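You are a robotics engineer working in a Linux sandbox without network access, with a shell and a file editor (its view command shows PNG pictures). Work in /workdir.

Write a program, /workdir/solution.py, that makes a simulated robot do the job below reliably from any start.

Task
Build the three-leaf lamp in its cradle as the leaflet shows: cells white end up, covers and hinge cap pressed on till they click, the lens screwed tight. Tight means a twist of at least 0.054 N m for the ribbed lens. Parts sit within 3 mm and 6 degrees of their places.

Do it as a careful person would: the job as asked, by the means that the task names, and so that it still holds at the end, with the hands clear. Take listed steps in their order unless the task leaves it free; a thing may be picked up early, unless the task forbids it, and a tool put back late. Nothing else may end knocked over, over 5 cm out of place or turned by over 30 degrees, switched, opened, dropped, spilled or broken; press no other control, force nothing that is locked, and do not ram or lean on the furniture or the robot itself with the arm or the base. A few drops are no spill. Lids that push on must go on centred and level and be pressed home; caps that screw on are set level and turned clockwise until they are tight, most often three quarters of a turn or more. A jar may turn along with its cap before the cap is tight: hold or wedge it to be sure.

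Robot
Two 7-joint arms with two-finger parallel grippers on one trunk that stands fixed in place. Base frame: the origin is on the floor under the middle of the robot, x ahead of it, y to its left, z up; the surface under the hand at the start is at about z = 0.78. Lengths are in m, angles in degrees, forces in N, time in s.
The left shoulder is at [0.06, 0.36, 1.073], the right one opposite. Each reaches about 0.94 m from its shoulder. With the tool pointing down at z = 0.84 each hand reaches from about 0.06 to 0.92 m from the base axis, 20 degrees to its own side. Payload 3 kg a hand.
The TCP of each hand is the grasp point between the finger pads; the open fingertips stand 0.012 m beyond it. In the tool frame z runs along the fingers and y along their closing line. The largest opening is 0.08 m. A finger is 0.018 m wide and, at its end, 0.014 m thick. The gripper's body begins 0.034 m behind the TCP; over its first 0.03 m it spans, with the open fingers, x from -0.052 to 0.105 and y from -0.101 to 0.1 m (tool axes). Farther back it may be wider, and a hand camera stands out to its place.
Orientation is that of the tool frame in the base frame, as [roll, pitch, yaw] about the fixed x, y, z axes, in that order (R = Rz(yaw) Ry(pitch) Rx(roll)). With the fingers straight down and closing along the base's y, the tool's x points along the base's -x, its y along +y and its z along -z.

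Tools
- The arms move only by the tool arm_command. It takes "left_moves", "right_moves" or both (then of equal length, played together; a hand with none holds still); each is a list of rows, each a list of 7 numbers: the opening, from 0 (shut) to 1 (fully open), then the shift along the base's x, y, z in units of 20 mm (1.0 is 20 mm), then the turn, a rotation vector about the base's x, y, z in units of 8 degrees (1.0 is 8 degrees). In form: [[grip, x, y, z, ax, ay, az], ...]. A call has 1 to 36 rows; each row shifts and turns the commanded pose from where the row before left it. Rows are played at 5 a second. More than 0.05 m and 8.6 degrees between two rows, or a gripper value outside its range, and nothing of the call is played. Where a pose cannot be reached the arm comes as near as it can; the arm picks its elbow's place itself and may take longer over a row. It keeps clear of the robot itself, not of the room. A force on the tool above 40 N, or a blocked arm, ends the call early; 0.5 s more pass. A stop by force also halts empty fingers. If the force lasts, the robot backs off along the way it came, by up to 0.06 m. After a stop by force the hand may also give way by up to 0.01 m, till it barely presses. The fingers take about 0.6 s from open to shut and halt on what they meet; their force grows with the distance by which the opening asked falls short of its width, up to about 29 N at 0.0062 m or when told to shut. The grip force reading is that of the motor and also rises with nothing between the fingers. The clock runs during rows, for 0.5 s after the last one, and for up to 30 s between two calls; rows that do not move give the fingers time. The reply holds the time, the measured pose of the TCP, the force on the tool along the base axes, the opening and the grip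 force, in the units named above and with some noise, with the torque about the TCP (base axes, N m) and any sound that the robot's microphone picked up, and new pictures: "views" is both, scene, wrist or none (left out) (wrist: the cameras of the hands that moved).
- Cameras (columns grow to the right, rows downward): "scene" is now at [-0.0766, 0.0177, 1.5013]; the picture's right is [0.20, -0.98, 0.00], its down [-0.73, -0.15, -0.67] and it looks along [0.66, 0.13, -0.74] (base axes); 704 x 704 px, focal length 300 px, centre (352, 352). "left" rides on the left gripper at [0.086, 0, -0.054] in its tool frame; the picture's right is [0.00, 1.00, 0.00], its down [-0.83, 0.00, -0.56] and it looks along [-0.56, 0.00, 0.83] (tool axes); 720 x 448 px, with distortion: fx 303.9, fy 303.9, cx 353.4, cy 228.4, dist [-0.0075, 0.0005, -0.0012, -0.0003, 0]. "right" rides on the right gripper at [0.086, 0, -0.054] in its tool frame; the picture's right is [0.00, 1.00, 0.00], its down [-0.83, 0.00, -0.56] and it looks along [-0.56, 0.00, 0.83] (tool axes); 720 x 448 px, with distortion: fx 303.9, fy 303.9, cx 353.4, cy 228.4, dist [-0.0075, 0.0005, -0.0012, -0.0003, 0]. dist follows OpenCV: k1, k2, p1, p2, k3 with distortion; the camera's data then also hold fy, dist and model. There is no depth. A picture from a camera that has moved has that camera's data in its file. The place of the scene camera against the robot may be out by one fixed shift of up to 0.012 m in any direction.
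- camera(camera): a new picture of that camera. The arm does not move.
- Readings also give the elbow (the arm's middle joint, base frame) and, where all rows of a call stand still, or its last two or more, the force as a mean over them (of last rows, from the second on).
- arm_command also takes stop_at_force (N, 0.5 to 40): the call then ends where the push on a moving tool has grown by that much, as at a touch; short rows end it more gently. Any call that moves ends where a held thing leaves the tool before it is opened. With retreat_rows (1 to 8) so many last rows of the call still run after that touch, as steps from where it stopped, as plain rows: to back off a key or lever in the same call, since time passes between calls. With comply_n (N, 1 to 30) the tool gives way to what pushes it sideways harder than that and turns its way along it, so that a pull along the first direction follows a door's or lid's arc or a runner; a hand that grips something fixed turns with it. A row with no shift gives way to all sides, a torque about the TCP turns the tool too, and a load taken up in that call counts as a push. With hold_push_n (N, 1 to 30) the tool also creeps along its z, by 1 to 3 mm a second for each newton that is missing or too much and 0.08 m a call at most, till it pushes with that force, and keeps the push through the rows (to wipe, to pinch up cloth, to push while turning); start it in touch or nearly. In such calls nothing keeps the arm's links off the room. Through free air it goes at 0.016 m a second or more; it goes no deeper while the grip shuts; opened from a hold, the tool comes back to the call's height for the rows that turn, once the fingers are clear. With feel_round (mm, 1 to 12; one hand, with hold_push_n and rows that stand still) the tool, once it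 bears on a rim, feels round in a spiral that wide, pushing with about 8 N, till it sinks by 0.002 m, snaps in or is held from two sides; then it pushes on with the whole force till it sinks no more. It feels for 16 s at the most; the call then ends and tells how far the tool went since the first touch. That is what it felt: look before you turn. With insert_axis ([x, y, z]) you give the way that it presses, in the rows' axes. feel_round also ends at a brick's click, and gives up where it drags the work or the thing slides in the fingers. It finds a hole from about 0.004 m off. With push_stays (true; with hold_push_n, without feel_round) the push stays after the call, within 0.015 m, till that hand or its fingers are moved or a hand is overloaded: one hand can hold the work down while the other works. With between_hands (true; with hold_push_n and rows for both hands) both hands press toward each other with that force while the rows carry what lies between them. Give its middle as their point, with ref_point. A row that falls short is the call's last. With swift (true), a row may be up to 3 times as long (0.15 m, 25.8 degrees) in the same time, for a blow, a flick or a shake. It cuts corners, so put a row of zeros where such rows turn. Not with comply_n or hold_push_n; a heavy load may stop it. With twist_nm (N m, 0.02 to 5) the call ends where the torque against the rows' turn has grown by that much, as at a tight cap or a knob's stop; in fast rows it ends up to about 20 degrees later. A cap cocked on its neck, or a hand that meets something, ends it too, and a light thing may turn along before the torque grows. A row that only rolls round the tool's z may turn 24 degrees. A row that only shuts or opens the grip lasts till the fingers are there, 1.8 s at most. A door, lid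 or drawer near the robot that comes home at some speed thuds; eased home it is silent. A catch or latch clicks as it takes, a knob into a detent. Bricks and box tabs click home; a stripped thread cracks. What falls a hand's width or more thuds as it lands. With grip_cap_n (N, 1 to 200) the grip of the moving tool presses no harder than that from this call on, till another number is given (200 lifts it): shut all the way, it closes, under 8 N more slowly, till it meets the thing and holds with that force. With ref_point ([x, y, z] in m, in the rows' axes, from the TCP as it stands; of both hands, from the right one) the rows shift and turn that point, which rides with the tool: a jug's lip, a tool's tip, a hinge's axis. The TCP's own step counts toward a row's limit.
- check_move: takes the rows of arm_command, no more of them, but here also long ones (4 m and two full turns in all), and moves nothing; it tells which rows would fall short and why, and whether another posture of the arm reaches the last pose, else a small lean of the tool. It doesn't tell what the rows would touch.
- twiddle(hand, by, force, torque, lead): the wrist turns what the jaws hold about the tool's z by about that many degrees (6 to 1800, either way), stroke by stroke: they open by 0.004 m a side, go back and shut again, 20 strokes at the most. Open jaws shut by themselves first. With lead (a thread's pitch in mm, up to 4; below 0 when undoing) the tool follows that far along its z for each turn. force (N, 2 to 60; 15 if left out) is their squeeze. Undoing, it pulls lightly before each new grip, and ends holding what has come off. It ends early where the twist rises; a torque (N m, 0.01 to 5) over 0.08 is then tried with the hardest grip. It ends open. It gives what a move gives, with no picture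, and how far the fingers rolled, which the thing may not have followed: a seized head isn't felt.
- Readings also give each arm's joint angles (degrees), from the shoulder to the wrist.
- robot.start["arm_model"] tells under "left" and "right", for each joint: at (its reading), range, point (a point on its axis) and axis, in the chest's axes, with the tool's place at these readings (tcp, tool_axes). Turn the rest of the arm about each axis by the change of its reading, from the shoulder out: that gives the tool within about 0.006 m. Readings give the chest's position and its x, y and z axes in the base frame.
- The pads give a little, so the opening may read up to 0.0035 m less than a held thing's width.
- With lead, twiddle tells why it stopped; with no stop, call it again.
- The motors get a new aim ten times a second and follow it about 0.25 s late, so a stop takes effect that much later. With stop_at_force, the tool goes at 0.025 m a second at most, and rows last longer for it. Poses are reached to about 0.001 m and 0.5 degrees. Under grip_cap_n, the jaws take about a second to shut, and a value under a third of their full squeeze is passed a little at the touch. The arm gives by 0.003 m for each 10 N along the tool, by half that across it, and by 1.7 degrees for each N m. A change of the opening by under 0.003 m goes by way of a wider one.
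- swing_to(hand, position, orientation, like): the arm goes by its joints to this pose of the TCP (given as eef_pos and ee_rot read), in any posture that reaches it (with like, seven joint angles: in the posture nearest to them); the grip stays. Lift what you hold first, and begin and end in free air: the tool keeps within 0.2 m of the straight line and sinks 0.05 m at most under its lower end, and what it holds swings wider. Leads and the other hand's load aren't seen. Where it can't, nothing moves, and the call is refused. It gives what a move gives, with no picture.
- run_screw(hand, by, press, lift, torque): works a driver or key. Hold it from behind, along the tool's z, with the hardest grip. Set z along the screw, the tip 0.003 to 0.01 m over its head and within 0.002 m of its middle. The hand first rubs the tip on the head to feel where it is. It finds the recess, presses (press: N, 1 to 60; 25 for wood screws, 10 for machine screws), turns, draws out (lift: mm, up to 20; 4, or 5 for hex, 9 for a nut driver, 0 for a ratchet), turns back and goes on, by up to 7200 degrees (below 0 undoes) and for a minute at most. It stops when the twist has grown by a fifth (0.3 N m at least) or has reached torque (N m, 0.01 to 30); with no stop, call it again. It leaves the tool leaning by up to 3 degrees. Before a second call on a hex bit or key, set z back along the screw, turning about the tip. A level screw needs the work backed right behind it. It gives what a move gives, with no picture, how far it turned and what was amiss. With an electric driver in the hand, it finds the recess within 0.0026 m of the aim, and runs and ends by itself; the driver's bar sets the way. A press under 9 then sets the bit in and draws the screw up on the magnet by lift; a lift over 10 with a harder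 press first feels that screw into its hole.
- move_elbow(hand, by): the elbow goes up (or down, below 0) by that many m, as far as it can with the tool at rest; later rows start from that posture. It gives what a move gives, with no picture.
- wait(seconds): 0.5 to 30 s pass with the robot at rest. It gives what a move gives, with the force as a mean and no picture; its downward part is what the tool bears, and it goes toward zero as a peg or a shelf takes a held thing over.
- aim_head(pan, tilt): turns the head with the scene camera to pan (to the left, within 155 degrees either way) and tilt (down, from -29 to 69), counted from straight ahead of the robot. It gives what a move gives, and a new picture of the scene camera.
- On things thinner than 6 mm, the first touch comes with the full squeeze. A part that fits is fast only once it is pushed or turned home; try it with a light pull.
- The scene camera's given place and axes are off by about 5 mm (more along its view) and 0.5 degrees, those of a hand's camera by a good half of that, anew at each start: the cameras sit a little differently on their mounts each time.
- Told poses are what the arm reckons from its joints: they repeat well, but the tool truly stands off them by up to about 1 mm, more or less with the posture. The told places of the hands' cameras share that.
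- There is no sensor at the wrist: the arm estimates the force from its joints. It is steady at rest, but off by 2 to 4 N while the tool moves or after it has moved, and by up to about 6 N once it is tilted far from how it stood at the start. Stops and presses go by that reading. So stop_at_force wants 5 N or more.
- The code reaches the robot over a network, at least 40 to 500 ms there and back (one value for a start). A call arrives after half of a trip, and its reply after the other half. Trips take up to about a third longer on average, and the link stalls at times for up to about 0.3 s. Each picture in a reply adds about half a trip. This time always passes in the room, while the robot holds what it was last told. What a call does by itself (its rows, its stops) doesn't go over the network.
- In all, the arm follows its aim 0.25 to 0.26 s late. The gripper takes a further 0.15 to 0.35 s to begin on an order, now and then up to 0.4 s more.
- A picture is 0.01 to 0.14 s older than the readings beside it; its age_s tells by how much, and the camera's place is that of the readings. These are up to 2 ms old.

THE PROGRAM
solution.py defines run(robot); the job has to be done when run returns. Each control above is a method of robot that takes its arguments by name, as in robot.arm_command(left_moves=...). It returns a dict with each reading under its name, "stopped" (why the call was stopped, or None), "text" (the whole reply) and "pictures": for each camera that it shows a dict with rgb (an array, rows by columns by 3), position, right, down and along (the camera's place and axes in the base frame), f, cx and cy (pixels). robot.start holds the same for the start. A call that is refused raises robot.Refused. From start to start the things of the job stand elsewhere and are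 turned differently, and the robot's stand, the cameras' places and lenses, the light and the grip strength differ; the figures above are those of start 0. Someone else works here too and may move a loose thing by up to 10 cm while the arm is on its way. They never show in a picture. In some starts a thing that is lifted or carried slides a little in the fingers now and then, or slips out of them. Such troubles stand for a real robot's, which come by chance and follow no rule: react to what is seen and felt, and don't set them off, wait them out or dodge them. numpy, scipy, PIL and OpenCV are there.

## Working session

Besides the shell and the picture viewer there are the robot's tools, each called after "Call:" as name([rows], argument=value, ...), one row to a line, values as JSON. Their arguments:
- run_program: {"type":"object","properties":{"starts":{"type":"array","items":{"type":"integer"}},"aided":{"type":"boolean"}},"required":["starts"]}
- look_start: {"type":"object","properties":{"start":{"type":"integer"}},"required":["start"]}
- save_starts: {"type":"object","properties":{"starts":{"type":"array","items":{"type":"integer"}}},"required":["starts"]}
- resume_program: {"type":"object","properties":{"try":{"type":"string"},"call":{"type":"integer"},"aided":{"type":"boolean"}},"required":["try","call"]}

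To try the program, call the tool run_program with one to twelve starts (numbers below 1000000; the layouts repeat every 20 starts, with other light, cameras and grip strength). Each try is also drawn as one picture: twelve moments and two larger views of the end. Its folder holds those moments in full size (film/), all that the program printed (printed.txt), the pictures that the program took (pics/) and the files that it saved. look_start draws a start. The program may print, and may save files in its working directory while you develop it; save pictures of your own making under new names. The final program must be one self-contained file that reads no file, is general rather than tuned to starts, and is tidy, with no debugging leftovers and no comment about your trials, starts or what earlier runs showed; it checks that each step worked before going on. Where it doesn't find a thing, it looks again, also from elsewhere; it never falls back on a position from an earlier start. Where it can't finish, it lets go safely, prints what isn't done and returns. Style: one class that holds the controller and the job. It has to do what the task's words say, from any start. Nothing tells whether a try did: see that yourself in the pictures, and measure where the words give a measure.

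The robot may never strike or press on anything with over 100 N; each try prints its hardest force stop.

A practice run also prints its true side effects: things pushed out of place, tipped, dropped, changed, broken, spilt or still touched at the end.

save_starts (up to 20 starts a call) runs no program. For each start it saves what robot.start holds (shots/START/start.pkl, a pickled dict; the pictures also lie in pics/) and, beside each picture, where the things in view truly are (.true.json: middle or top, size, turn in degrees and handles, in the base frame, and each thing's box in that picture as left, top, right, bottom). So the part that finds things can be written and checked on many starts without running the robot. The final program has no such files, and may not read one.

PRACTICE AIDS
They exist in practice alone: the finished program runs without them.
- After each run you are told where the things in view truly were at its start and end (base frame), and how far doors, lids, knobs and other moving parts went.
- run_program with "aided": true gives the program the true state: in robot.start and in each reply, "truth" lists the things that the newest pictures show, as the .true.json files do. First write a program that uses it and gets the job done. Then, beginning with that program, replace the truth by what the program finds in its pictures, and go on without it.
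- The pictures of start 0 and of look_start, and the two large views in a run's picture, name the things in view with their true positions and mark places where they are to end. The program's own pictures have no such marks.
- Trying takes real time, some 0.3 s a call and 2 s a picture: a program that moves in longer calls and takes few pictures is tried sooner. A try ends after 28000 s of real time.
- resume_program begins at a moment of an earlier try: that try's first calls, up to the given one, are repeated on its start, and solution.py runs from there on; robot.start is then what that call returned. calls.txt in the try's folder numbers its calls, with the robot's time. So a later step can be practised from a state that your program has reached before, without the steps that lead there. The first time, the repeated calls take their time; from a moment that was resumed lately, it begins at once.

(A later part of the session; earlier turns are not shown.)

```bash
cd /workdir; cat src/e_plan.py
```

```text
# ---------------------------------------------------------------- planning

SIDE = {"left": 1, "right": -1}
OTHER = {"left": "right", "right": "left"}
ROUND = range(0, 360, 15)
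NO_WAY = Record(cost=np.inf)


def fitting(turns, entry, beyond, slack, force, drops=(0,), lean=55, tip=(0, 0, 0), aim=0.8):
    """How a part goes into its seat.

    turns: those about its axis that leave it the same. entry: how deep it goes in.
    beyond: how much deeper the hand aims. slack: how far short it may stop. force: the most that it may take.
    drops: the heights from which it may be let go. lean: the most that the tool may lean.
    tip and aim: its point that goes in first, and how truly that must be aimed.
    """
    return Record(turns=turns, entry=entry, beyond=beyond, slack=slack, force=force, drops=drops, lean=lean,
                  tip=tip, aim=aim)


FITTING = {
    "hub": fitting((0, 120, 240), entry=26, beyond=1, slack=4, force=8, drops=(0, 6, 12, 16)),
    "cell": fitting(ROUND, entry=36, beyond=0, slack=5, force=7, drops=(10, 14, 18, 22), lean=33),
    "leaf": fitting((0,), entry=7, beyond=2, slack=2.5, force=6, tip=(51, 0, 5), aim=0.45),
    "strip": fitting((0, 180), entry=10, beyond=3, slack=5, force=6, drops=(0, 9.6, *range(12, 27, 2))),
    "cover": fitting((0, 180), entry=4, beyond=4, slack=2.5, force=8),
    "cap": fitting(ROUND, entry=14, beyond=4, slack=3.5, force=8, drops=(0, 2.5, 5)),
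    "lens": fitting(ROUND, entry=4, beyond=3, slack=2, force=6)}
SNAPS = ("cover", "cap")
# How well a part's outline must show to be taken as in its seat; an empty seat has some of the same edges.
SEEN = {"hub": 0.3, "cell": 0.36, "leaf": 0.4, "strip": 0.6, "cover": 0.65, "cap": 0.42, "lens": 0.46}
LENS_PITCH, LENS_TRAVEL, LENS_TORQUE = 2.0, 4.0, 0.08

# The hub and the leaves have some play in the cradle: how much, about which point, and what rides on them.
PLAY = {"hub": Record(spread=(0.3, 0.3, 0.15, 1.2, 1.2, 1.5), pivot=(0, 0, 13), riders=("cap", "lens")),
        "leaf": Record(spread=(0.7, 0.6, 0.2, 0.4, 0.3, 0.8), pivot=(0, 0, 0), riders=("strip", "cover"))}


def spaced(low, high, step):
    return range(low, high + 1, step)


def grips(width, yaws, pitches, points, axes=np.eye(4), twists=((0, 0, 0),), wall=0):
    """Tool poses in a part's frame that shut on that width. points are x, z, how far the TCP stays back, and a cost.

    With a twist (turns about x and z, and a step aside) the tool comes askew, and the shutting fingers bring the
    part in line. With wall, the grip is on a hollow part's wall, so far from its axis.
    Grips of one family differ only in their twist or, on a round part, in their yaw.
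    """
    found = []
    for pitch, flip, (x, z, back, cost) in product(pitches, (0, 180), points):
        family, tool = object(), turn("y", pitch) @ turn("z", flip) @ DOWN @ shift(z=-back)
        for about_x, about_z, aside in twists:
            twist = turn("x", about_x) @ turn("z", about_z) @ shift(y=aside)
            skew, roll = np.arcsin(abs((inv(tool) @ twist @ tool)[1, [0, 2]]))
            span = (width + 18 * np.sin(skew)) / np.cos(skew) + 2 * abs(aside)
            for yaw in yaws:
                at = axes @ turn("z", yaw) @ shift(x, wall, z)
                found.append(Record(
                    pose=at @ tool, take=at @ twist @ tool, width=width, span=span, wall=wall,
                    family=(family, 0 if yaws is ROUND else yaw), plain=not (about_x or about_z or aside),
                    cost=cost + min(abs(pitch), 90) / 40 + 5 * skew + 14 * roll + abs(aside) / 8))
    return found


def plate_grips(z, blind_cost):
    """Across a leaf or a cover: from above or below, also askew, and by its two faces.

    blind_cost is added where the camera is not on the side of the hinge.
    """
    def places(reach, step, *backs):
        return [(x, z, back, abs(x) / 25 + cost) for x in spaced(-reach, reach, step) for back, cost in backs]

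    found = grips(40, [0], [*spaced(-50, 50, 10), -90, 90, *spaced(140, 220, 20)],
                  places(35, 7, (8, 0), (11, 0.8), (13.5, 1.8)))
    found += grips(40, [0], (-20, 0, 20, 180), places(21, 14, (9, 1), (11.5, 1.8)),
                   twists=list(product((-12, -6, 0, 6, 12), (-40, -28, -15, 0, 15, 28, 40), [0])))
    found += grips(13, [0], (0, 180), [(x, y, 4, 2) for x in (-20, 20) for y in (-13, 13)],
                   axes=shift(z=6.5) @ turn("x", 90))
    for grip in found:
        grip.cost += blind_cost * (grip.pose[0, 0] < 0)
    return found


def strip_points(reach, step, *backs):
    return [(x, 0.8, back, abs(x) / 25 + cost) for x in spaced(-reach, reach, step) for back, cost in backs]


def corner_grips(pitch):
    """Across a cell that leans on something, with just the corners of the pads."""
    sine, cosine = np.sin(np.radians(pitch)), np.cos(np.radians(pitch))
    points = [(0, z, 12 + (9 * cosine - 3.8) / sine, 3) for z in (17, 22, 27, 32)]
    return grips(14, (-9, 0, 9), [pitch], points, twists=[(0, 0, aside) for aside in (-14, -7, 0, 7, 14)])


GRIPS = {
    "hub": grips(56, (0, 120, 240), spaced(-40, 40, 10), [(4.5, 56, 0, 0), (4.5, 58, 5, 0.4), (4.5, 68, 0, 0.8)])
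    + grips(56, spaced(0, 345, 15), (50, 62, 75, 90, 105), [(0, 49, 2, 1), (0, 49, 7, 1.6)],
            twists=[(about_x, 0, 0) for about_x in (-24, -12, 0, 12, 24)])
    + grips(15, (0, 120, 240), spaced(30, 105, 15), [(37, 65, 6, 2.5), (37, 65, 9, 3)])
    + grips(25.8, spaced(0, 330, 30), spaced(60, 180, 15), [(0, 16, 2, 1), (0, 17, 8, 2)]),
    "cell": grips(14, ROUND, spaced(0, 180, 10), [(0, 41, 3, 0), (0, 41, 6, 0.5), (0, 39, 9, 1), (0, 30, 9, 1.3),
                                                  (0, 20, 8, 1.5), (0, 10, 5, 1.2), (0, 10, 8, 1.5)])
    + grips(14, ROUND, [180], [(0, 5, 9, 2)]) + [grip for pitch in spaced(44, 70, 2) for grip in corner_grips(pitch)],
    "leaf": plate_grips(6.5, 1.5),
    "cover": plate_grips(9, 0),
    "strip": grips(30, [0], (-20, 0, 20), strip_points(24, 12, (4, 0), (7, 2)))
    + grips(8, [90], [0], [(0, 3.8, 10, 5.5)]) + grips(12, [0], [0], [(0, 3.8, 10, 6)])
    + grips(30, [0], spaced(160, 200, 10), strip_points(24, 12, (7, 1), (9, 1.5), (10.5, 3)))
    + grips(74, [90], spaced(150, 210, 10), strip_points(12, 6, (7, 1.5), (9, 2), (10.5, 3.5))),
    "cap": grips(53.8, ROUND, (0, 10), [(0, 10, 10, 0), (0, 10, 14, 1.5)])
    + grips(53.8, ROUND, (75, 90), [(0, 13.5, 9, 2)]) + grips(53.8, ROUND, (25, 40, 52, 62), [(0, 17, 4.5, 2)])
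    + grips(18.2, ROUND, (165, 180, 195), [(0, 1, 4, 2), (0, 1, 7, 3)], wall=31.9),
    "lens": grips(51, ROUND, [*spaced(0, 60, 10), 75, 90, 110, 135, 160, 180], [(0, 9, 7.5, 0), (0, 9, 12, 0.8)])}


def misfit(item, seat):
    """How far any point of the part lies aside of where it belongs, and how far any stands proud."""
    offset = inv(seat) @ item.pose
    if FITTING[item.kind].turns is ROUND:
        offset = offset @ turn("z", -heading(offset[:3, 0]))
    moves = carry(offset, item.form.corners) - item.form.corners
    return norm(moves[:, :2], axis=1).max(), moves[:, 2].max()


def yaw_of(pose):
    """How far a tool pose is turned about itself, taking it as a lean from pointing down and such a turn."""
    return np.degrees(np.arctan2(-pose[1, 0] - pose[0, 1], pose[1, 1] - pose[0, 0]))


def easy_yaw(hand, pose):
    """The yaw at which the last joint is in the middle of its range."""
    return heading(pose[:2, 3] - (60, 360 * SIDE[hand])) - 45 * SIDE[hand]


def strain(hand, pose):
    """A cost for a tool pose: infinite where the arm won't reach it."""
    wrist = pose[:3, 3] - 207 * pose[:3, 2] - (60, 360 * SIDE[hand], 1073)
    along = wrist @ pose[:3, 2]
    stretch = np.hypot(along, np.sqrt(wrist @ wrist - along ** 2) - 88)
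    twist = abs(wrap(yaw_of(pose) - easy_yaw(hand, pose)))
    lean = np.degrees(np.arccos(min(max(-pose[2, 2], -1), 1)))
    if not 200 < stretch < 714 or twist > 152 or lean > 100:
        return np.inf
    return lean / 40 + (twist / 150) ** 2 * 0.6 + max(stretch - 670, 0) / 40


def between(hand, start, yaw, goal, count=None):
    """Poses from start (whose yaw, not wrapped, is given) to goal, a row apart, and the last one's yaw."""
    lean, goal_lean = (rotvec(facing(-pose[:3, 2])) for pose in (start, goal))
    middle = yaw if abs(wrap(yaw_of(goal) - yaw)) < 10 else easy_yaw(hand, goal)
    goal_yaw = middle + wrap(yaw_of(goal) - middle)
    way = goal[:3, 3] - start[:3, 3]
    count = count or int(max(norm(way) / 40, (norm(goal_lean - lean) + abs(goal_yaw - yaw)) / 8.2)) + 1
    return [shift(*(start[:3, 3] + share * way)) @ spin(lean + share * (goal_lean - lean))
            @ turn("z", yaw + share * (goal_yaw - yaw)) @ DOWN for share in np.arange(1, count + 1) / count], goal_yaw


def hand_things(pose, opening):
    return [thing("fingers", finger_form(round(opening)), pose), thing("body", FORMS["body"], pose)]


def hand_room(pose, opening, things, enough=6.0):
    """How far the hand stays from the things; its body is given a wider berth than its fingers."""
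    things = [item for item in things if item.form.radius + 300 > norm(centre(item) - pose[:3, 3])]
    room = clearance(carry(pose, finger_form(round(opening)).skin), things, enough)
    return room if room < 0 else min(room, clearance(carry(pose, FORMS["body"].skin), things, enough + 3) - 3)


def least_room(poses, things):
    """The least room that the hand has at these poses and openings, as a cost."""
    least = np.inf
    for pose, opening in poses:
        least = min(least, hand_room(pose, opening, things))
        if least <= 1:
            return np.inf
    return 1.5 / least - 0.25


def clears_part(kind, grip):
    """Whether the open hand can come to that grip without touching the part itself."""
    return grip.wall or hand_room(grip.take, grip.span + 6, [thing(kind, FORMS[kind], np.eye(4))]) > -0.3


def approach(pose, grip, things):
    """The cost of the room that the hand has as it comes to the grip at that pose, and its best opening."""
    options = [(np.inf, 0)]
    for gap, cost in ((7, 0), (3.5, 0.6)):
        opening = min(grip.span + 2 * gap, 80)
        if cost < min(options)[0]:
            way = [(pose, opening), (pose, grip.span), (pose @ shift(z=-18), opening), (pose @ shift(z=-40), opening)]
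            options.append((cost + least_room(way, things), opening))
    return min(options)


def cheapest(options, extra):
    """The options, cheapest first, once each has been given its extra cost; works out no more of those than it must."""
    done = []
    for option in sorted((option for option in options if option.cost < np.inf), key=lambda option: option.cost):
        while done and done[0].cost <= option.cost:
            yield done.pop(0)
        option.cost += extra(option)
        if option.cost < np.inf:
            done = sorted(done + [option], key=lambda other: other.cost)
    yield from done


def by_family(function):
    """Remembers what a function of a hand and a grip gave for each family of grips."""
    memory = {}

    def remembered(hand, grip):
        if (hand, grip.family) not in memory:
            memory[hand, grip.family] = function(hand, grip)
        return memory[hand, grip.family]

    return remembered


def placements(places, things, hand, grip):
    """The ways to bring a part, so held, to one of the places and let go of it there, the best first."""
    def room(option):
        return least_room([(option.pose @ shift(z=-back), grip.width + 7) for back in (0, 25)], things)

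    options = [Record(place=place, pose=place.pose @ grip.pose, cost=place.cost) for place in places]
    for option in options:
        upright = option.pose[2, 2] < -np.cos(np.radians(option.place.lean))
        option.cost += strain(hand, option.pose) if upright else np.inf
    return cheapest(options, room)


def best_placement(places, things, hand, grip):
    return next(placements(places, things, hand, grip), NO_WAY)


def seat_places(kind, seat):
    """Where a part can be let go so that it ends in its seat."""
    rules = FITTING[kind]
    return [Record(pose=shift(z=drop) @ seat @ turn("z", angle), turn=turn("z", angle), drop=drop, lean=rules.lean,
                   cost=2 * drop / rules.entry) for angle in rules.turns for drop in rules.drops]


def on_bench(board, point, margin=0):
    x, y, _ = carry(inv(board), point)
    return margin - 132 < x < 320 - margin and margin - 570 < y < 700 - margin


def elbow_room(point, things):
    """How far the things stay from a part at this point, and the first of them (the cradle) from a hand over it."""
    beside = clearance((point + 10 * UP)[None], standing(things), 99)
    return min(beside + 50, clearance((point + 50 * UP)[None], things[:1], 150))


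def free_spots(kind, board, things):
    """Points on the board or the bench with room for a part, each with a cost: the best few on either side."""
    found = []
    for side in (1, -1):
        spots = [carry(board, (x, y * side, -8 * (y > 400)))
                 for y in (*spaced(130, 330, 40), 450, 500) for x in spaced(-45, 90, 45)]
        spots = [(spot, elbow_room(spot, things)) for spot in spots]
        spots = [(spot, (150 - room) / 50 + norm(spot - board[:3, 3]) / 500) for spot, room in spots
                 if clearance((spot + 5 * UP)[None], standing(things), 99) > FORMS[kind].radius + 8]
        found += sorted(spots, key=lambda entry: entry[1])[:4]
    return found


def upright_places(kind, board, things):
    """Where a part can be put by, the right way up."""
    spots = [(carry(board, (*HUB_RING, 1)), 0)] if kind == "hub" else free_spots(kind, board, things)
    return [Record(pose=shift(*spot) @ turn("z", yaw), lean=73, cost=cost)
            for spot, cost in spots for yaw in range(0, 360, 30)]


def loose_places(item, grip, spots):
    """Where a part can be put by as it hangs in that grip from a hand that points down."""
    hanging = DOWN @ inv(grip.pose)
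    lowest = min(carry(hanging, item.form.corners)[:, 2].min(), -14)
    return [Record(pose=shift(*(spot - lowest * UP)) @ turn("z", yaw) @ hanging, lean=5, cost=6 + cost)
            for spot, cost in spots for yaw in (-90, 0, 90)]


def slides(part, board, things):
    """The directions and distances in which the part can slide, each with a cost for where it ends."""
    skin = carry(part.pose, part.form.skin) + 1.5 * UP
    least = min(clearance(skin, things, 1), 0) - 0.5
    simple = [grip for grip in GRIPS[part.kind]
              if grip.plain and grip.cost < 6 and part.pose[2, :3] @ grip.take[:3, 2] < -0.9]
    for angle, length in product(range(0, 360, 30), (30, 60, 90, 130)):
        step = carry(turn("z", angle), (length, 0, 0))
        end = centre(part) + step
        way = (skin + share * step for share in np.linspace(0.1, 1, 6))
        if on_bench(board, end, 18) and all(clearance(points, things, 1) > least for points in way):
            gripped = any(approach(shift(*step) @ part.pose @ grip.take, grip, things)[0] < 1 for grip in simple[::3])
            yield angle, step, length / 100 - elbow_room(end, things) / 30 + 4 * (not gripped)


def shoves(part, hands, board, things):
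    """The ways to slide the part into the open with the shut fingertips, behind it or on top of it, the best first."""
    def extra(way):
        if least_room([(shift(z=up) @ way.pose, 0) for up in (0, 25)], things + [part] * (not way.on_top)) == np.inf:
            return np.inf
        return least_room([(shift(*(share * way.step)) @ way.pose, 0) for share in (0.3, 0.6, 1)], things)

    ways = []
    for angle, step, cost in slides(part, board, things):
        frame = shift(*centre(part)) @ turn("z", angle)
        x, y, z = carry(inv(frame) @ part.pose, part.form.skin).T
        points = [((0, 0, z[np.hypot(x, y) < 22].max()), True)]
        levels = [level for level in z.min() + np.array([3.5, 10, 20]) if level < z[abs(y) < 18].max() - 1.5]
        points += [((x[(abs(y) < 18) & (z > level)].min() - gap, 0, level), False)
                   for level in levels for gap in (6, 18)]
        for (point, on_top), yaw, lean in product(points, range(0, 360, 30), (0, -25, 25, -50, 50)):
            pose = frame @ shift(*point) @ turn("z", yaw) @ turn("y", lean) @ DOWN @ shift(9 * np.sign(lean), 0, -12)
            for hand, more in hands.items():
                effort = (strain(hand, pose) + strain(hand, shift(*step) @ pose)) / 2
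                ways.append(Record(hand=hand, pose=pose, step=step + 6 * unit(step), on_top=on_top,
                                   cost=cost + more + 5 * on_top + effort))
    return cheapest(ways, extra)


def handovers(kind, onward, things, giver, first):
    """The ways for the other hand to take over a part that the giver holds by the first grip, the best first."""
    taker, giving = OTHER[giver], hand_things(first.pose, first.width + 7)

    def extra(option):
        second = option.grip
        cost = onward(taker, second).cost
        rooms = (hand_room(second.pose @ shift(z=-back), second.width + 14, giving) for back in (0, 30))
        if cost == np.inf or min(rooms) < 4:
            return np.inf
        tools = {giver: first.pose, taker: second.pose}
        level = turn("x", -90) @ inv(facing(tools["right"][:3, 2] - tools["left"][:3, 2]))
        meetings = [Record(pose=shift(400, 0, z) @ turn("z", yaw) @ turn("y", roll) @ level, cost=(z - 970) / 200)
                    for z in (970, 1050) for yaw in (-20, 0, 20) for roll in range(0, 360, 30)]
        for meeting in meetings:
            meeting.cost += sum(strain(hand, meeting.pose @ tool) for hand, tool in tools.items()) / 2
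        ranked = cheapest(meetings, lambda one: least_room([(one.pose @ tool, 80) for tool in tools.values()], things))
        meeting = next(ranked, NO_WAY)
        if meeting is not NO_WAY:
            option.pose, option.taking = meeting.pose @ first.pose, meeting.pose @ second.pose
        return cost + meeting.cost if clears_part(kind, second) else np.inf

    seconds = [Record(grip=grip, cost=grip.cost) for grip in GRIPS[kind]
               if grip.plain and grip.pose[2, 2] < -0.6 and grip.pose[:3, 2] @ first.pose[:3, 2] < 0.4]
    return cheapest(sorted(seconds, key=lambda option: option.cost)[:60], extra)


def alike(pose, other):
    """Whether two poses are within 12 mm and 18 degrees of each other."""
    return norm(pose[:3, 3] - other[:3, 3]) < 12 and (pose[:3, :3] * other[:3, :3]).sum() > 2.9


def picks(part, hands, things, routes, failed):
    """The ways to pick the part up: for each route in turn the best few.

    A route is a name and a function of the hand and the grip that gives the best way on from there.
    failed: tool poses at which a grip has not worked; those like them come later.
    """
    def extra(onward, plan):
        pick = plan.pick
        if pick.room is None:
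            pick.room, pick.opening = approach(pick.pose, pick.grip, things)
        if pick.room == np.inf or not clears_part(part.kind, pick.grip):
            return np.inf
        plan.onward = onward(pick.hand, pick.grip)
        return pick.room + plan.onward.cost

    if FITTING[part.kind].turns is ROUND:
        part.pose = part.pose @ turn("z", heading(part.pose[2, :2]))
    from_above = [grip for grip in GRIPS[part.kind] if part.pose[2, :3] @ grip.take[:3, 2] < -0.4]
    options = [Record(hand=hand, grip=grip, pose=part.pose @ grip.take, cost=grip.cost + cost, room=None)
               for hand, cost in hands.items() for grip in from_above]
    for pick in options:
        pick.cost += strain(pick.hand, pick.pose) + 1.5 * sum(alike(pick.pose, pose) for pose in failed)
    for route, onward in routes:
        plans = [Record(pick=pick, route=route, cost=pick.cost) for pick in options]
        yield from islice(cheapest(plans, partial(extra, onward)), 15)
```

```bash
cd /workdir; sed -n 1,400p src/f_job.py
```

```text
# ---------------------------------------------------------------- the job

class Setback(Exception):
    """Something did not work out; the job looks again and tries anew."""


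class LampBuilder:
    """Drives the two arms and keeps track of where everything is."""

    def __init__(self, robot):
        self.robot, self.reply = robot, robot.start
        self.mishaps = (Setback, robot.Refused, ValueError, cv2.error)
        # For each hand: how far it truly stands off its readings, its commanded pose and its commanded opening.
        self.bias = {hand: np.zeros(3) for hand in SIDE}
        self.aim = {hand: self.tool(hand) for hand in SIDE}
        self.opening = dict.fromkeys(SIDE, 80.0)
        # For each hand's camera: its white balance and its pose in the tool frame.
        self.gain = dict.fromkeys(SIDE, np.ones(3))
        self.mount = dict.fromkeys(SIDE, shift(86, 0, -54) @ turn("z", 90) @ turn("x", -34.23))
        # The fixed things; the parts that lie about, are in a hand, are being placed or are built in.
        self.cradle, self.station = None, []
        self.loose, self.held, self.placing, self.built = [], {}, None, {}
        self.play, self.last_seen, self.failed_grips = {}, {}, []
        self.snaps, self.pressed = 0, 0
        self.surveyed, self.tight = False, False

    def call(self, control, **arguments):
        """Works a control of the robot, and keeps count of the snap fits that are heard to take or to pop open."""
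        reply = getattr(self.robot, control)(**arguments)
        heard = str(reply.get("heard"))
        self.snaps += heard.count("snap") - heard.count("pop")
        return reply

    # ------------------------------------------------------------ moving

    def tool(self, hand):
        pose = shift(*(1000 * np.array(self.reply[hand + "_eef_pos"]) + self.bias[hand]))
        pose[:3, :3] = Rotation.from_euler("xyz", self.reply[hand + "_ee_rot"], degrees=True).as_matrix()
        return pose

    def width(self, hand):
        return 1000 * self.reply[hand + "_width"]

    def world(self, *without):
        """All known things but these and those in the hands."""
        things = [*self.station, *self.built.values(), *self.loose]
        return [item for item in things if all(item is not one for one in without)]

    def in_hand(self, hand, tool):
        """What the hand holds, as it would be with the tool at that pose."""
        return [thing(item.kind, item.form, tool @ item.pose) for holder, item in self.held.items() if holder == hand]

    def path(self, hand, corners, count=None):
        """The poses of the rows that lead from the present aim through the corners, with a halt at each."""
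        joints, poses = self.reply[hand + "_joint angles"], [self.aim[hand]]
        yaw = SIDE[hand] * (joints[6] - joints[0] - joints[2])
        yaw += wrap(yaw_of(poses[0]) - yaw)
        for corner in corners:
            steps, yaw = between(hand, poses[-1], yaw, corner, count)
            poses += steps + steps[-1:] * (not count)
        return poses

    def rows(self, hand, poses):
        return [[self.opening[hand] / 80, *((b[:3, 3] - a[:3, 3]) / 20).tolist(), *(rotvec(b @ inv(a)) / 8).tolist()]
                for a, b in zip(poses, poses[1:])]

    def reaches(self, hand, corners):
        rows = self.rows(hand, self.path(hand, corners, 36 // len(corners)))
        return "fall short" not in self.call("check_move", **{hand + "_moves": rows})["text"]

    def move(self, hand, *corners, force=None, again=True, **options):
        """Moves in straight lines; with a force, only till it touches. Tells whether it got there."""
        rows = self.rows(hand, self.path(hand, corners))
        if force:
            options["stop_at_force"] = force
        for first in range(0, len(rows), 36):
            self.reply = self.call("arm_command", **{hand + "_moves": rows[first:first + 36]}, **options)
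            if self.reply["stopped"]:
                break
        goal, tool, stopped = corners[-1], self.tool(hand), self.reply["stopped"]
        if stopped:
            way = unit(goal[:3, 3] - self.aim[hand][:3, 3])
            goal = shift(*(way * (way @ (tool[:3, 3] - goal[:3, 3])))) @ goal
        miss = inv(goal) @ tool
        astray = norm(rotvec(miss)) > 2.5 or norm(miss[:3, 3]) > 3
        if not astray:
            self.aim[hand] = goal @ shift(*(0.25 * miss[:3, 3])) @ spin(0.25 * rotvec(miss))
        else:
            pressing = not stopped and norm(self.reply[hand + "_ft_force"]) > 7
            self.aim[hand] = goal if pressing else tool
        self.check_hold(hand)
        if force or not (stopped or astray):
            return not (stopped or astray)
        if again and not stopped:
            return self.move(hand, goal, again=False)
        raise Setback(f"the {hand} hand did not get where it was sent ({stopped})")

    def ease(self, hand, *corners):
        """Moves slowly where nothing should be met."""
        if not self.move(hand, *corners, force=9):
            raise Setback(f"the {hand} hand met something on its way")

    def check_hold(self, hand):
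        """Notices a part that has left the fingers."""
        item = self.held.get(hand)
        if item and self.width(hand) < max(item.width - 6, 2):
            self.last_seen[item.kind] = self.tool(hand)[:3, 3]
            del self.held[hand]
            raise Setback(f"the {item.kind} slipped out of the fingers")

    def grip(self, hand, opening):
        self.opening[hand] = min(float(opening), 80.0)
        self.reply = self.call("arm_command", **{hand + "_moves": self.rows(hand, [self.aim[hand]] * 2)})

    def travel(self, hand, goal):
        """Goes up, across and down to the goal, no higher than it takes to pass over everything."""
        start = self.aim[hand]
        things = self.world() + hand_things(self.aim[OTHER[hand]], 80)
        opening = max(self.opening[hand], self.width(hand))

        def free(pose):
            rooms = [clearance(carry(item.pose, item.form.skin), things, 20) for item in self.in_hand(hand, pose)]
            return min([hand_room(pose, opening, things, 20)] + rooms) > 17

        for height in max(start[2, 3], goal[2, 3]) + np.arange(0, 260, 20):
            corners = [placed(pose, (*pose[:2, 3], height)) for pose in (start, goal)]
            if all(free(pose) for pose in self.path(hand, corners) if pose[2, 3] > height - 0.01):
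                break
        self.move(hand, *[corner for corner, pose in zip(corners, (start, goal)) if height > pose[2, 3] + 1], goal)

    def wound_up(self, hand):
        """Whether the arm has got into a posture from which straight moves soon run into the ends of its joints."""
        _, _, upper_arm, _, forearm, wrist, _ = self.reply[hand + "_joint angles"]
        return max(abs(upper_arm), abs(forearm)) > 110 or wrist < 10

    def park(self, hand):
        """Takes the hand out of the way, and its arm back into the posture that it began in."""
        goal = shift(400, 520 * SIDE[hand], 1130) @ DOWN
        try:
            if norm(self.aim[hand][:3, 3] - goal[:3, 3]) > 20:
                self.travel(hand, goal)
        except Setback:
            if not self.wound_up(hand):
                raise
        if self.wound_up(hand):
            self.reply = self.call("swing_to", hand=hand, position=(goal[:3, 3] / 1000).tolist(),
                                   orientation=[180, 0, 180], like=list(self.robot.start[hand + "_joint angles"]))
            self.aim[hand] = self.tool(hand)
            self.check_hold(hand)

    def hands_for(self, point):
        """The hands that may work at the point, each with a cost."""
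        return {hand: norm(point[:2] - (60, 360 * side)) / 300 + 0.3 * (self.aim[hand][2, 3] > 1100)
                for hand, side in SIDE.items() if side * point[1] > -200}

    def nearest_hand(self, point):
        """The hand best placed for the point; the other one makes way."""
        hands = self.hands_for(point)
        hand = min(hands, key=hands.get)
        self.park(OTHER[hand])
        return hand

    # ------------------------------------------------------------ looking

    def view(self, hand, picture, tool):
        view = make_view(picture, tool @ self.mount[hand], self.gain[hand])
        view.tool, view.picture, view.hand = tool, picture, hand
        other = hand_things(self.tool(OTHER[hand]), self.width(OTHER[hand]))
        view.fingers = hand_things(tool, self.width(hand))[:1] + other
        return view

    def look(self, hand):
        return self.view(hand, self.call("camera", camera=hand)["pictures"][hand], self.tool(hand))

    def look_from(self, hand, pose):
        """A view from that pose, or from as near to it as the arm gets."""
        self.opening[hand] = 80.0
        with suppress(Setback):
            self.travel(hand, pose)
        return self.look(hand)

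    def find_station(self):
        """Finds the board with the cradle, and calibrates both hand cameras on the way."""
        views = []
        for x, y in ((470, 220), (600, 260), (470, 520), (330, 260)):
            views += [self.look_from(hand, shift(x, y * side, 1130) @ DOWN) for hand, side in SIDE.items()]
            board = find_board(views)
            poses = [board @ turn("z", yaw) @ shift(x=-24) for yaw in (0, 180)]
            rivals = [fit([thing(kind, FORMS[kind], pose) for kind in ("cradle", "board")],
                          views, [], (8, 8, 4, 0.2, 0.2, 1.5)) for pose in poses]
            best = max(rivals, key=lambda result: result.support)
            if best.support > 0.25:
                break
        else:
            raise Setback("the cradle is nowhere to be seen")
        self.set_station(best.items[0].pose)
        survey = []
        for hand in ("right", "left"):
            survey += self.calibrate(hand, [view for view in views if view.hand == hand])
        leaflet = thing("leaflet", FORMS["leaflet"], self.cradle.pose @ shift(172, 20, -8))
        self.station += fit([leaflet], survey, self.station, (12, 40, 0.3, 0.05, 0.05, 2)).items
        self.scan(survey, list(COUNT))
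        self.surveyed = True

    def set_station(self, pose):
        pose = shift(*pose[:3, 3]) @ turn("z", heading(pose[:3, 0]))
        kinds = ("cradle", "board", "holders", "bench", "rails", "surroundings")
        self.station = [thing(kind, FORMS[kind], pose) for kind in kinds]
        self.cradle = self.station[0]

    def calibrate(self, hand, earlier):
        """Works out the camera's colour cast and mount from the finger pads and the level cradle.

        Gives two views of that hand's half of the bench.
        """
        side, origin = SIDE[hand], self.cradle.pose
        self.park(OTHER[hand])
        poses = [origin @ shift(-30, side * y, 272) @ DOWN for y in (360, 140)]
        poses += [shift(*origin[:3, 3]) @ turn("z", -side * yaw) @ shift(-45, 0, 180) @ DOWN for yaw in (0, 60, 120)]
        shots = [self.look_from(hand, pose) for pose in poses]
        self.gain[hand] = board_gain(shots[:2], origin)
        views = [self.view(hand, shot.picture, shot.tool) for shot in shots + earlier]

        def fit_pads(spread):
            own = [Record(**{**vars(view), "eye": self.mount[hand], "fingers": []}) for view in views]
            self.set_mount(hand, views, inv(fit([thing("pads", FORMS["pads"], np.eye(4))], own, [], spread).motion))

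        fit_pads((3, 3, 4, 0.02, 0.02, 0.02))
        cradle = fit([self.cradle], views[2:5], [], (5, 5, 3, 0.5, 0.5, 1)).items[0]
        self.set_station(cradle.pose)
        motions = [(view.tool, fit([self.cradle], [view], [], (2, 2, 2, 0.5, 0.5, 0.5)).motion) for view in views[2:5]]
        tilts = [rotvec(inv(tool) @ inv(motion) @ tool) for tool, motion in motions]
        self.set_mount(hand, views, spin(np.median(tilts, axis=0) * (1, 1, 0)))
        fit_pads((0.7, 0.7, 0.7, 0.01, 0.01, 0.5))
        self.set_station(fit([self.cradle], views[2:5], [], (1.5, 1.5, 1.5, 0.01, 0.01, 0.5)).items[0].pose)
        return views[:2]

    def set_mount(self, hand, views, correction):
        self.mount[hand] = correction @ self.mount[hand]
        for view in views:
            view.eye = view.tool @ self.mount[hand]

    def levels(self, view, pixel):
        """The heights on which a part that shows at this pixel may lie: the bench, the board or the cradle."""
        top, levels = self.cradle.pose[2, 3], []
        point = at_height(view, pixel, top + 10)
        x, y, _ = carry(inv(self.cradle.pose), point)
        if on_bench(self.cradle.pose, point):
            levels.append(top if -110 < x < 160 and abs(y) < 395 else top - 8)
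        if self.built and norm(at_height(view, pixel, top + 85)[:2] - self.cradle.pose[:2, 3]) < 135:
            levels.append(top + 78)
        return levels

    def scan(self, views, wanted):
        """Brings the loose parts up to date with the views, and looks for more of the wanted kinds."""
        wanted = set(wanted)
        for item in list(self.loose):
            if all(in_frame(view, project(view, centre(item)), 30) for view in views):
                others = self.world(item)
                signs = [evidence(view, COLOURS[item.form.main], others) for view in views]
                fresh = judged(item, views, signs, others, views[0].eye[:3, 3], item.flat)
                if item.kind in wanted or fresh.merit < item.merit - 0.2:
                    fresh = best_variant(fresh, views, signs, others, views[0].eye[:3, 3])
                if fresh.merit > 0.55:
                    item.pose, item.merit, item.flat = fresh.pose, fresh.merit, fresh.flat
                elif fresh.shown > 0.5:
                    self.loose = [other for other in self.loose if other is not item]
                    self.last_seen[item.kind] = centre(item)
                    wanted.add(item.kind)
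        missing = sorted({kind for kind, index in PARTS if (kind, index) not in self.built})
        for colour in sorted({FORMS[kind].main for kind in wanted}, key=lambda colour: COLOURS[colour] == "white"):
            kinds = [kind for kind in missing if FORMS[kind].main == colour]
            found = find_parts(views, COLOURS[colour], kinds, self.world(), self.levels)
            self.loose += [item for item in found if on_bench(self.cradle.pose, centre(item))]
        kept = []
        for item in sorted(self.loose, key=lambda item: -item.merit):
            rivals = kept + [other for other in self.built.values() if other.kind == item.kind]
            if all(max(overlap(item, other), overlap(other, item)) < 0.15 for other in rivals):
                kept.append(item)
        self.loose = kept

    def look_around(self, point, kind, yaw=0):
        """Scans the place from two sides, near by, and gives the two views."""
        hand, views = self.nearest_hand(point), []
        above = shift(*point[:2], max(point[2] + 125, 930)) @ turn("z", yaw)
        for side in (1, -1):
            pose = above @ shift(-35, 45 * side * SIDE[hand]) @ DOWN
            while strain(hand, pose) == np.inf or hand_room(pose, 80, self.world(), 25) < 20:
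                pose = shift(*(15 * unit((300, 200 * SIDE[hand], 1100) - pose[:3, 3]))) @ pose
            views.append(self.look_from(hand, pose))
        self.scan(views, [kind])
        return views

    def locate(self, kind, seat):
        """A loose part of that kind, just seen from near by, with the views that show it. Searches the bench for it."""
        def promise(item):
            return item.merit - 0.3 * item.refusals + (norm(item.pose[:3, 3] - seat[:3, 3]) < 50)

        spots = [carry(self.cradle.pose, (x, y, 0)) for x in (-40, 160) for y in (-440, -220, 0, 220, 440)]
        spots.sort(key=lambda spot: norm(spot - self.last_seen.get(kind, seat[:3, 3])))
        spots = [(spot, yaw) for yaw in (0, -60) for spot in spots]
        if kind in self.last_seen:
            spots.insert(0, (self.last_seen[kind] * (1, 1, 0), 0))
        for _ in range(30):
            parts = [item for item in self.loose if item.kind == kind]
            if parts:
                part = max(parts, key=promise)
                point = centre(part)
                views = self.look_around(point, kind)
                near = [item for item in self.loose
                        if item.kind == kind and norm(centre(item) - point) < 30 and item.merit > 0.55]
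                if near:
                    return max(near, key=lambda item: item.merit), views
                self.loose = [item for item in self.loose if item is not part]
            elif spots:
                spot, yaw = spots.pop(0)
                self.look_around(spot, kind, yaw)
        raise Setback(f"no {kind} is to be found")

    def follow_cradle(self, view, others):
        """Notes where the cradle stands if the view plainly shows that it has been nudged."""
        result = fit([self.cradle], [view], others, (4, 4, 0.5, 0.005, 0.005, 3))
        nudge = inv(self.cradle.pose) @ result.items[0].pose
        if result.length > 700 and result.support > 0.45 and (norm(nudge[:2, 3]) > 2 or norm(rotvec(nudge)) > 0.5):
            self.cradle.pose = self.cradle.pose @ shift(*nudge[:2, 3]) @ turn("z", heading(nudge[:, 0]))
            self.arrange()

    def register(self, hand, others=()):
        """Takes a view, corrects the hand's place by where the cradle shows in it, and follows the lamp's play."""
        view = self.look(hand)
        others = [*others, *self.in_hand(hand, view.tool)]
        self.follow_cradle(view, self.world(self.cradle) + others)
        result = fit([self.cradle], [view], self.world(self.cradle) + others, (0.5, 0.5, 0.5, 0.005, 0.005, 0.005))
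        if result.support > 0.3:
            correction = view.tool[:3, 3] - carry(result.motion, view.tool[:3, 3])
            self.bias[hand] = self.bias[hand] + correction
            self.aim[hand] = shift(*correction) @ self.aim[hand]
            view.eye, view.tool = shift(*correction) @ view.eye, shift(*correction) @ view.tool
        for kind, index in self.built:
            if kind in PLAY:
                self.follow_play(kind, index, view, others)
        self.arrange()
        return view

    def follow_play(self, kind, index, view, others):
        """Notes how the hub or a leaf sits within its play, if the view shows that plainly."""
        key, base, rules = (kind, index), self.built[kind, index], PLAY[kind]
        play, self.play[key] = self.play.get(key, np.eye(4)), np.eye(4)
        self.arrange()
        group = [base] + [self.built[rider, index] for rider in rules.riders if (rider, index) in self.built]
        result = fit(group, [view], self.world(*group) + others, rules.spread, base.pose, carry(base.pose, rules.pivot))
        fresh = inv(base.pose) @ result.items[0].pose
        plain = result.shown > 0.45 or (result.length > 220 and norm(rotvec(inv(play) @ fresh)) > 1.3)
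        self.play[key] = fresh if plain and result.support > 0.35 else play

    def arrange(self):
        """Brings the poses of the built-in parts up to date, each from the one that it sits on."""
        for key, item in self.built.items():
            item.pose = self.seat(*key) @ self.play.get(key, np.eye(4))

    def measure_held(self, hand, view):
        """Updates how the part sits in the fingers, and gives its pose."""
        item = self.in_hand(hand, view.tool)[0]
        result = best_fit([fit([item], [view], self.world(), spread, view.tool, view.tool[:3, 3])
                           for spread in ((1.2, 0.6, 1.2, 3, 2.4, 2), (4, 0.6, 4, 6, 8, 3), (10, 0.6, 10, 3, 20, 2))])
        if result.support < 0.25:
            raise Setback(f"the {item.kind} does not show in the fingers as it should")
        self.held[hand].pose = inv(view.tool) @ result.items[0].pose
        return result.items[0].pose

    # ------------------------------------------------------------ handling parts

    def seat(self, kind, index):
        """Where the part belongs, going by how the parts before it truly sit."""
        cradle, arm = self.cradle.pose, turn("z", 120 * index)
        if kind == "hub":
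            return cradle @ shift(z=8.6)
        hub = self.built["hub", 0].pose
        if kind == "cell":
            return hub @ arm @ turn("z", 60) @ shift(14.5, 0, 36)
        if kind == "leaf":
            pin, fence = carry(inv(cradle) @ hub @ arm, (34.1, 0, 68.5)), carry(arm, (114, 0, 0))
            return cradle @ shift(*pin[:2], 69.2) @ turn("z", heading(pin - fence)) @ shift(x=-50.8)
        base, z = {"strip": ("leaf", 3), "cover": ("leaf", 9), "cap": ("hub", 73), "lens": ("cap", 23.5)}[kind]
        return self.built[base, index].pose @ shift(z=z)

    def seating(self, kind, seat, things):
        """A function that gives the best way for a hand with a grip to seat the part."""
        return by_family(partial(best_placement, seat_places(kind, seat), things))

    def routes(self, part, seat):
        """Straight to the seat, by way of the other hand, by way of a free spot for a new grip, or just to the open."""
        def over(hand, grip):
            return next(handovers(part.kind, seating, things, hand, grip), NO_WAY)

        def any_way_up(hand, grip):
            return best_placement(loose_places(part, grip, spots), things, hand, grip)
```

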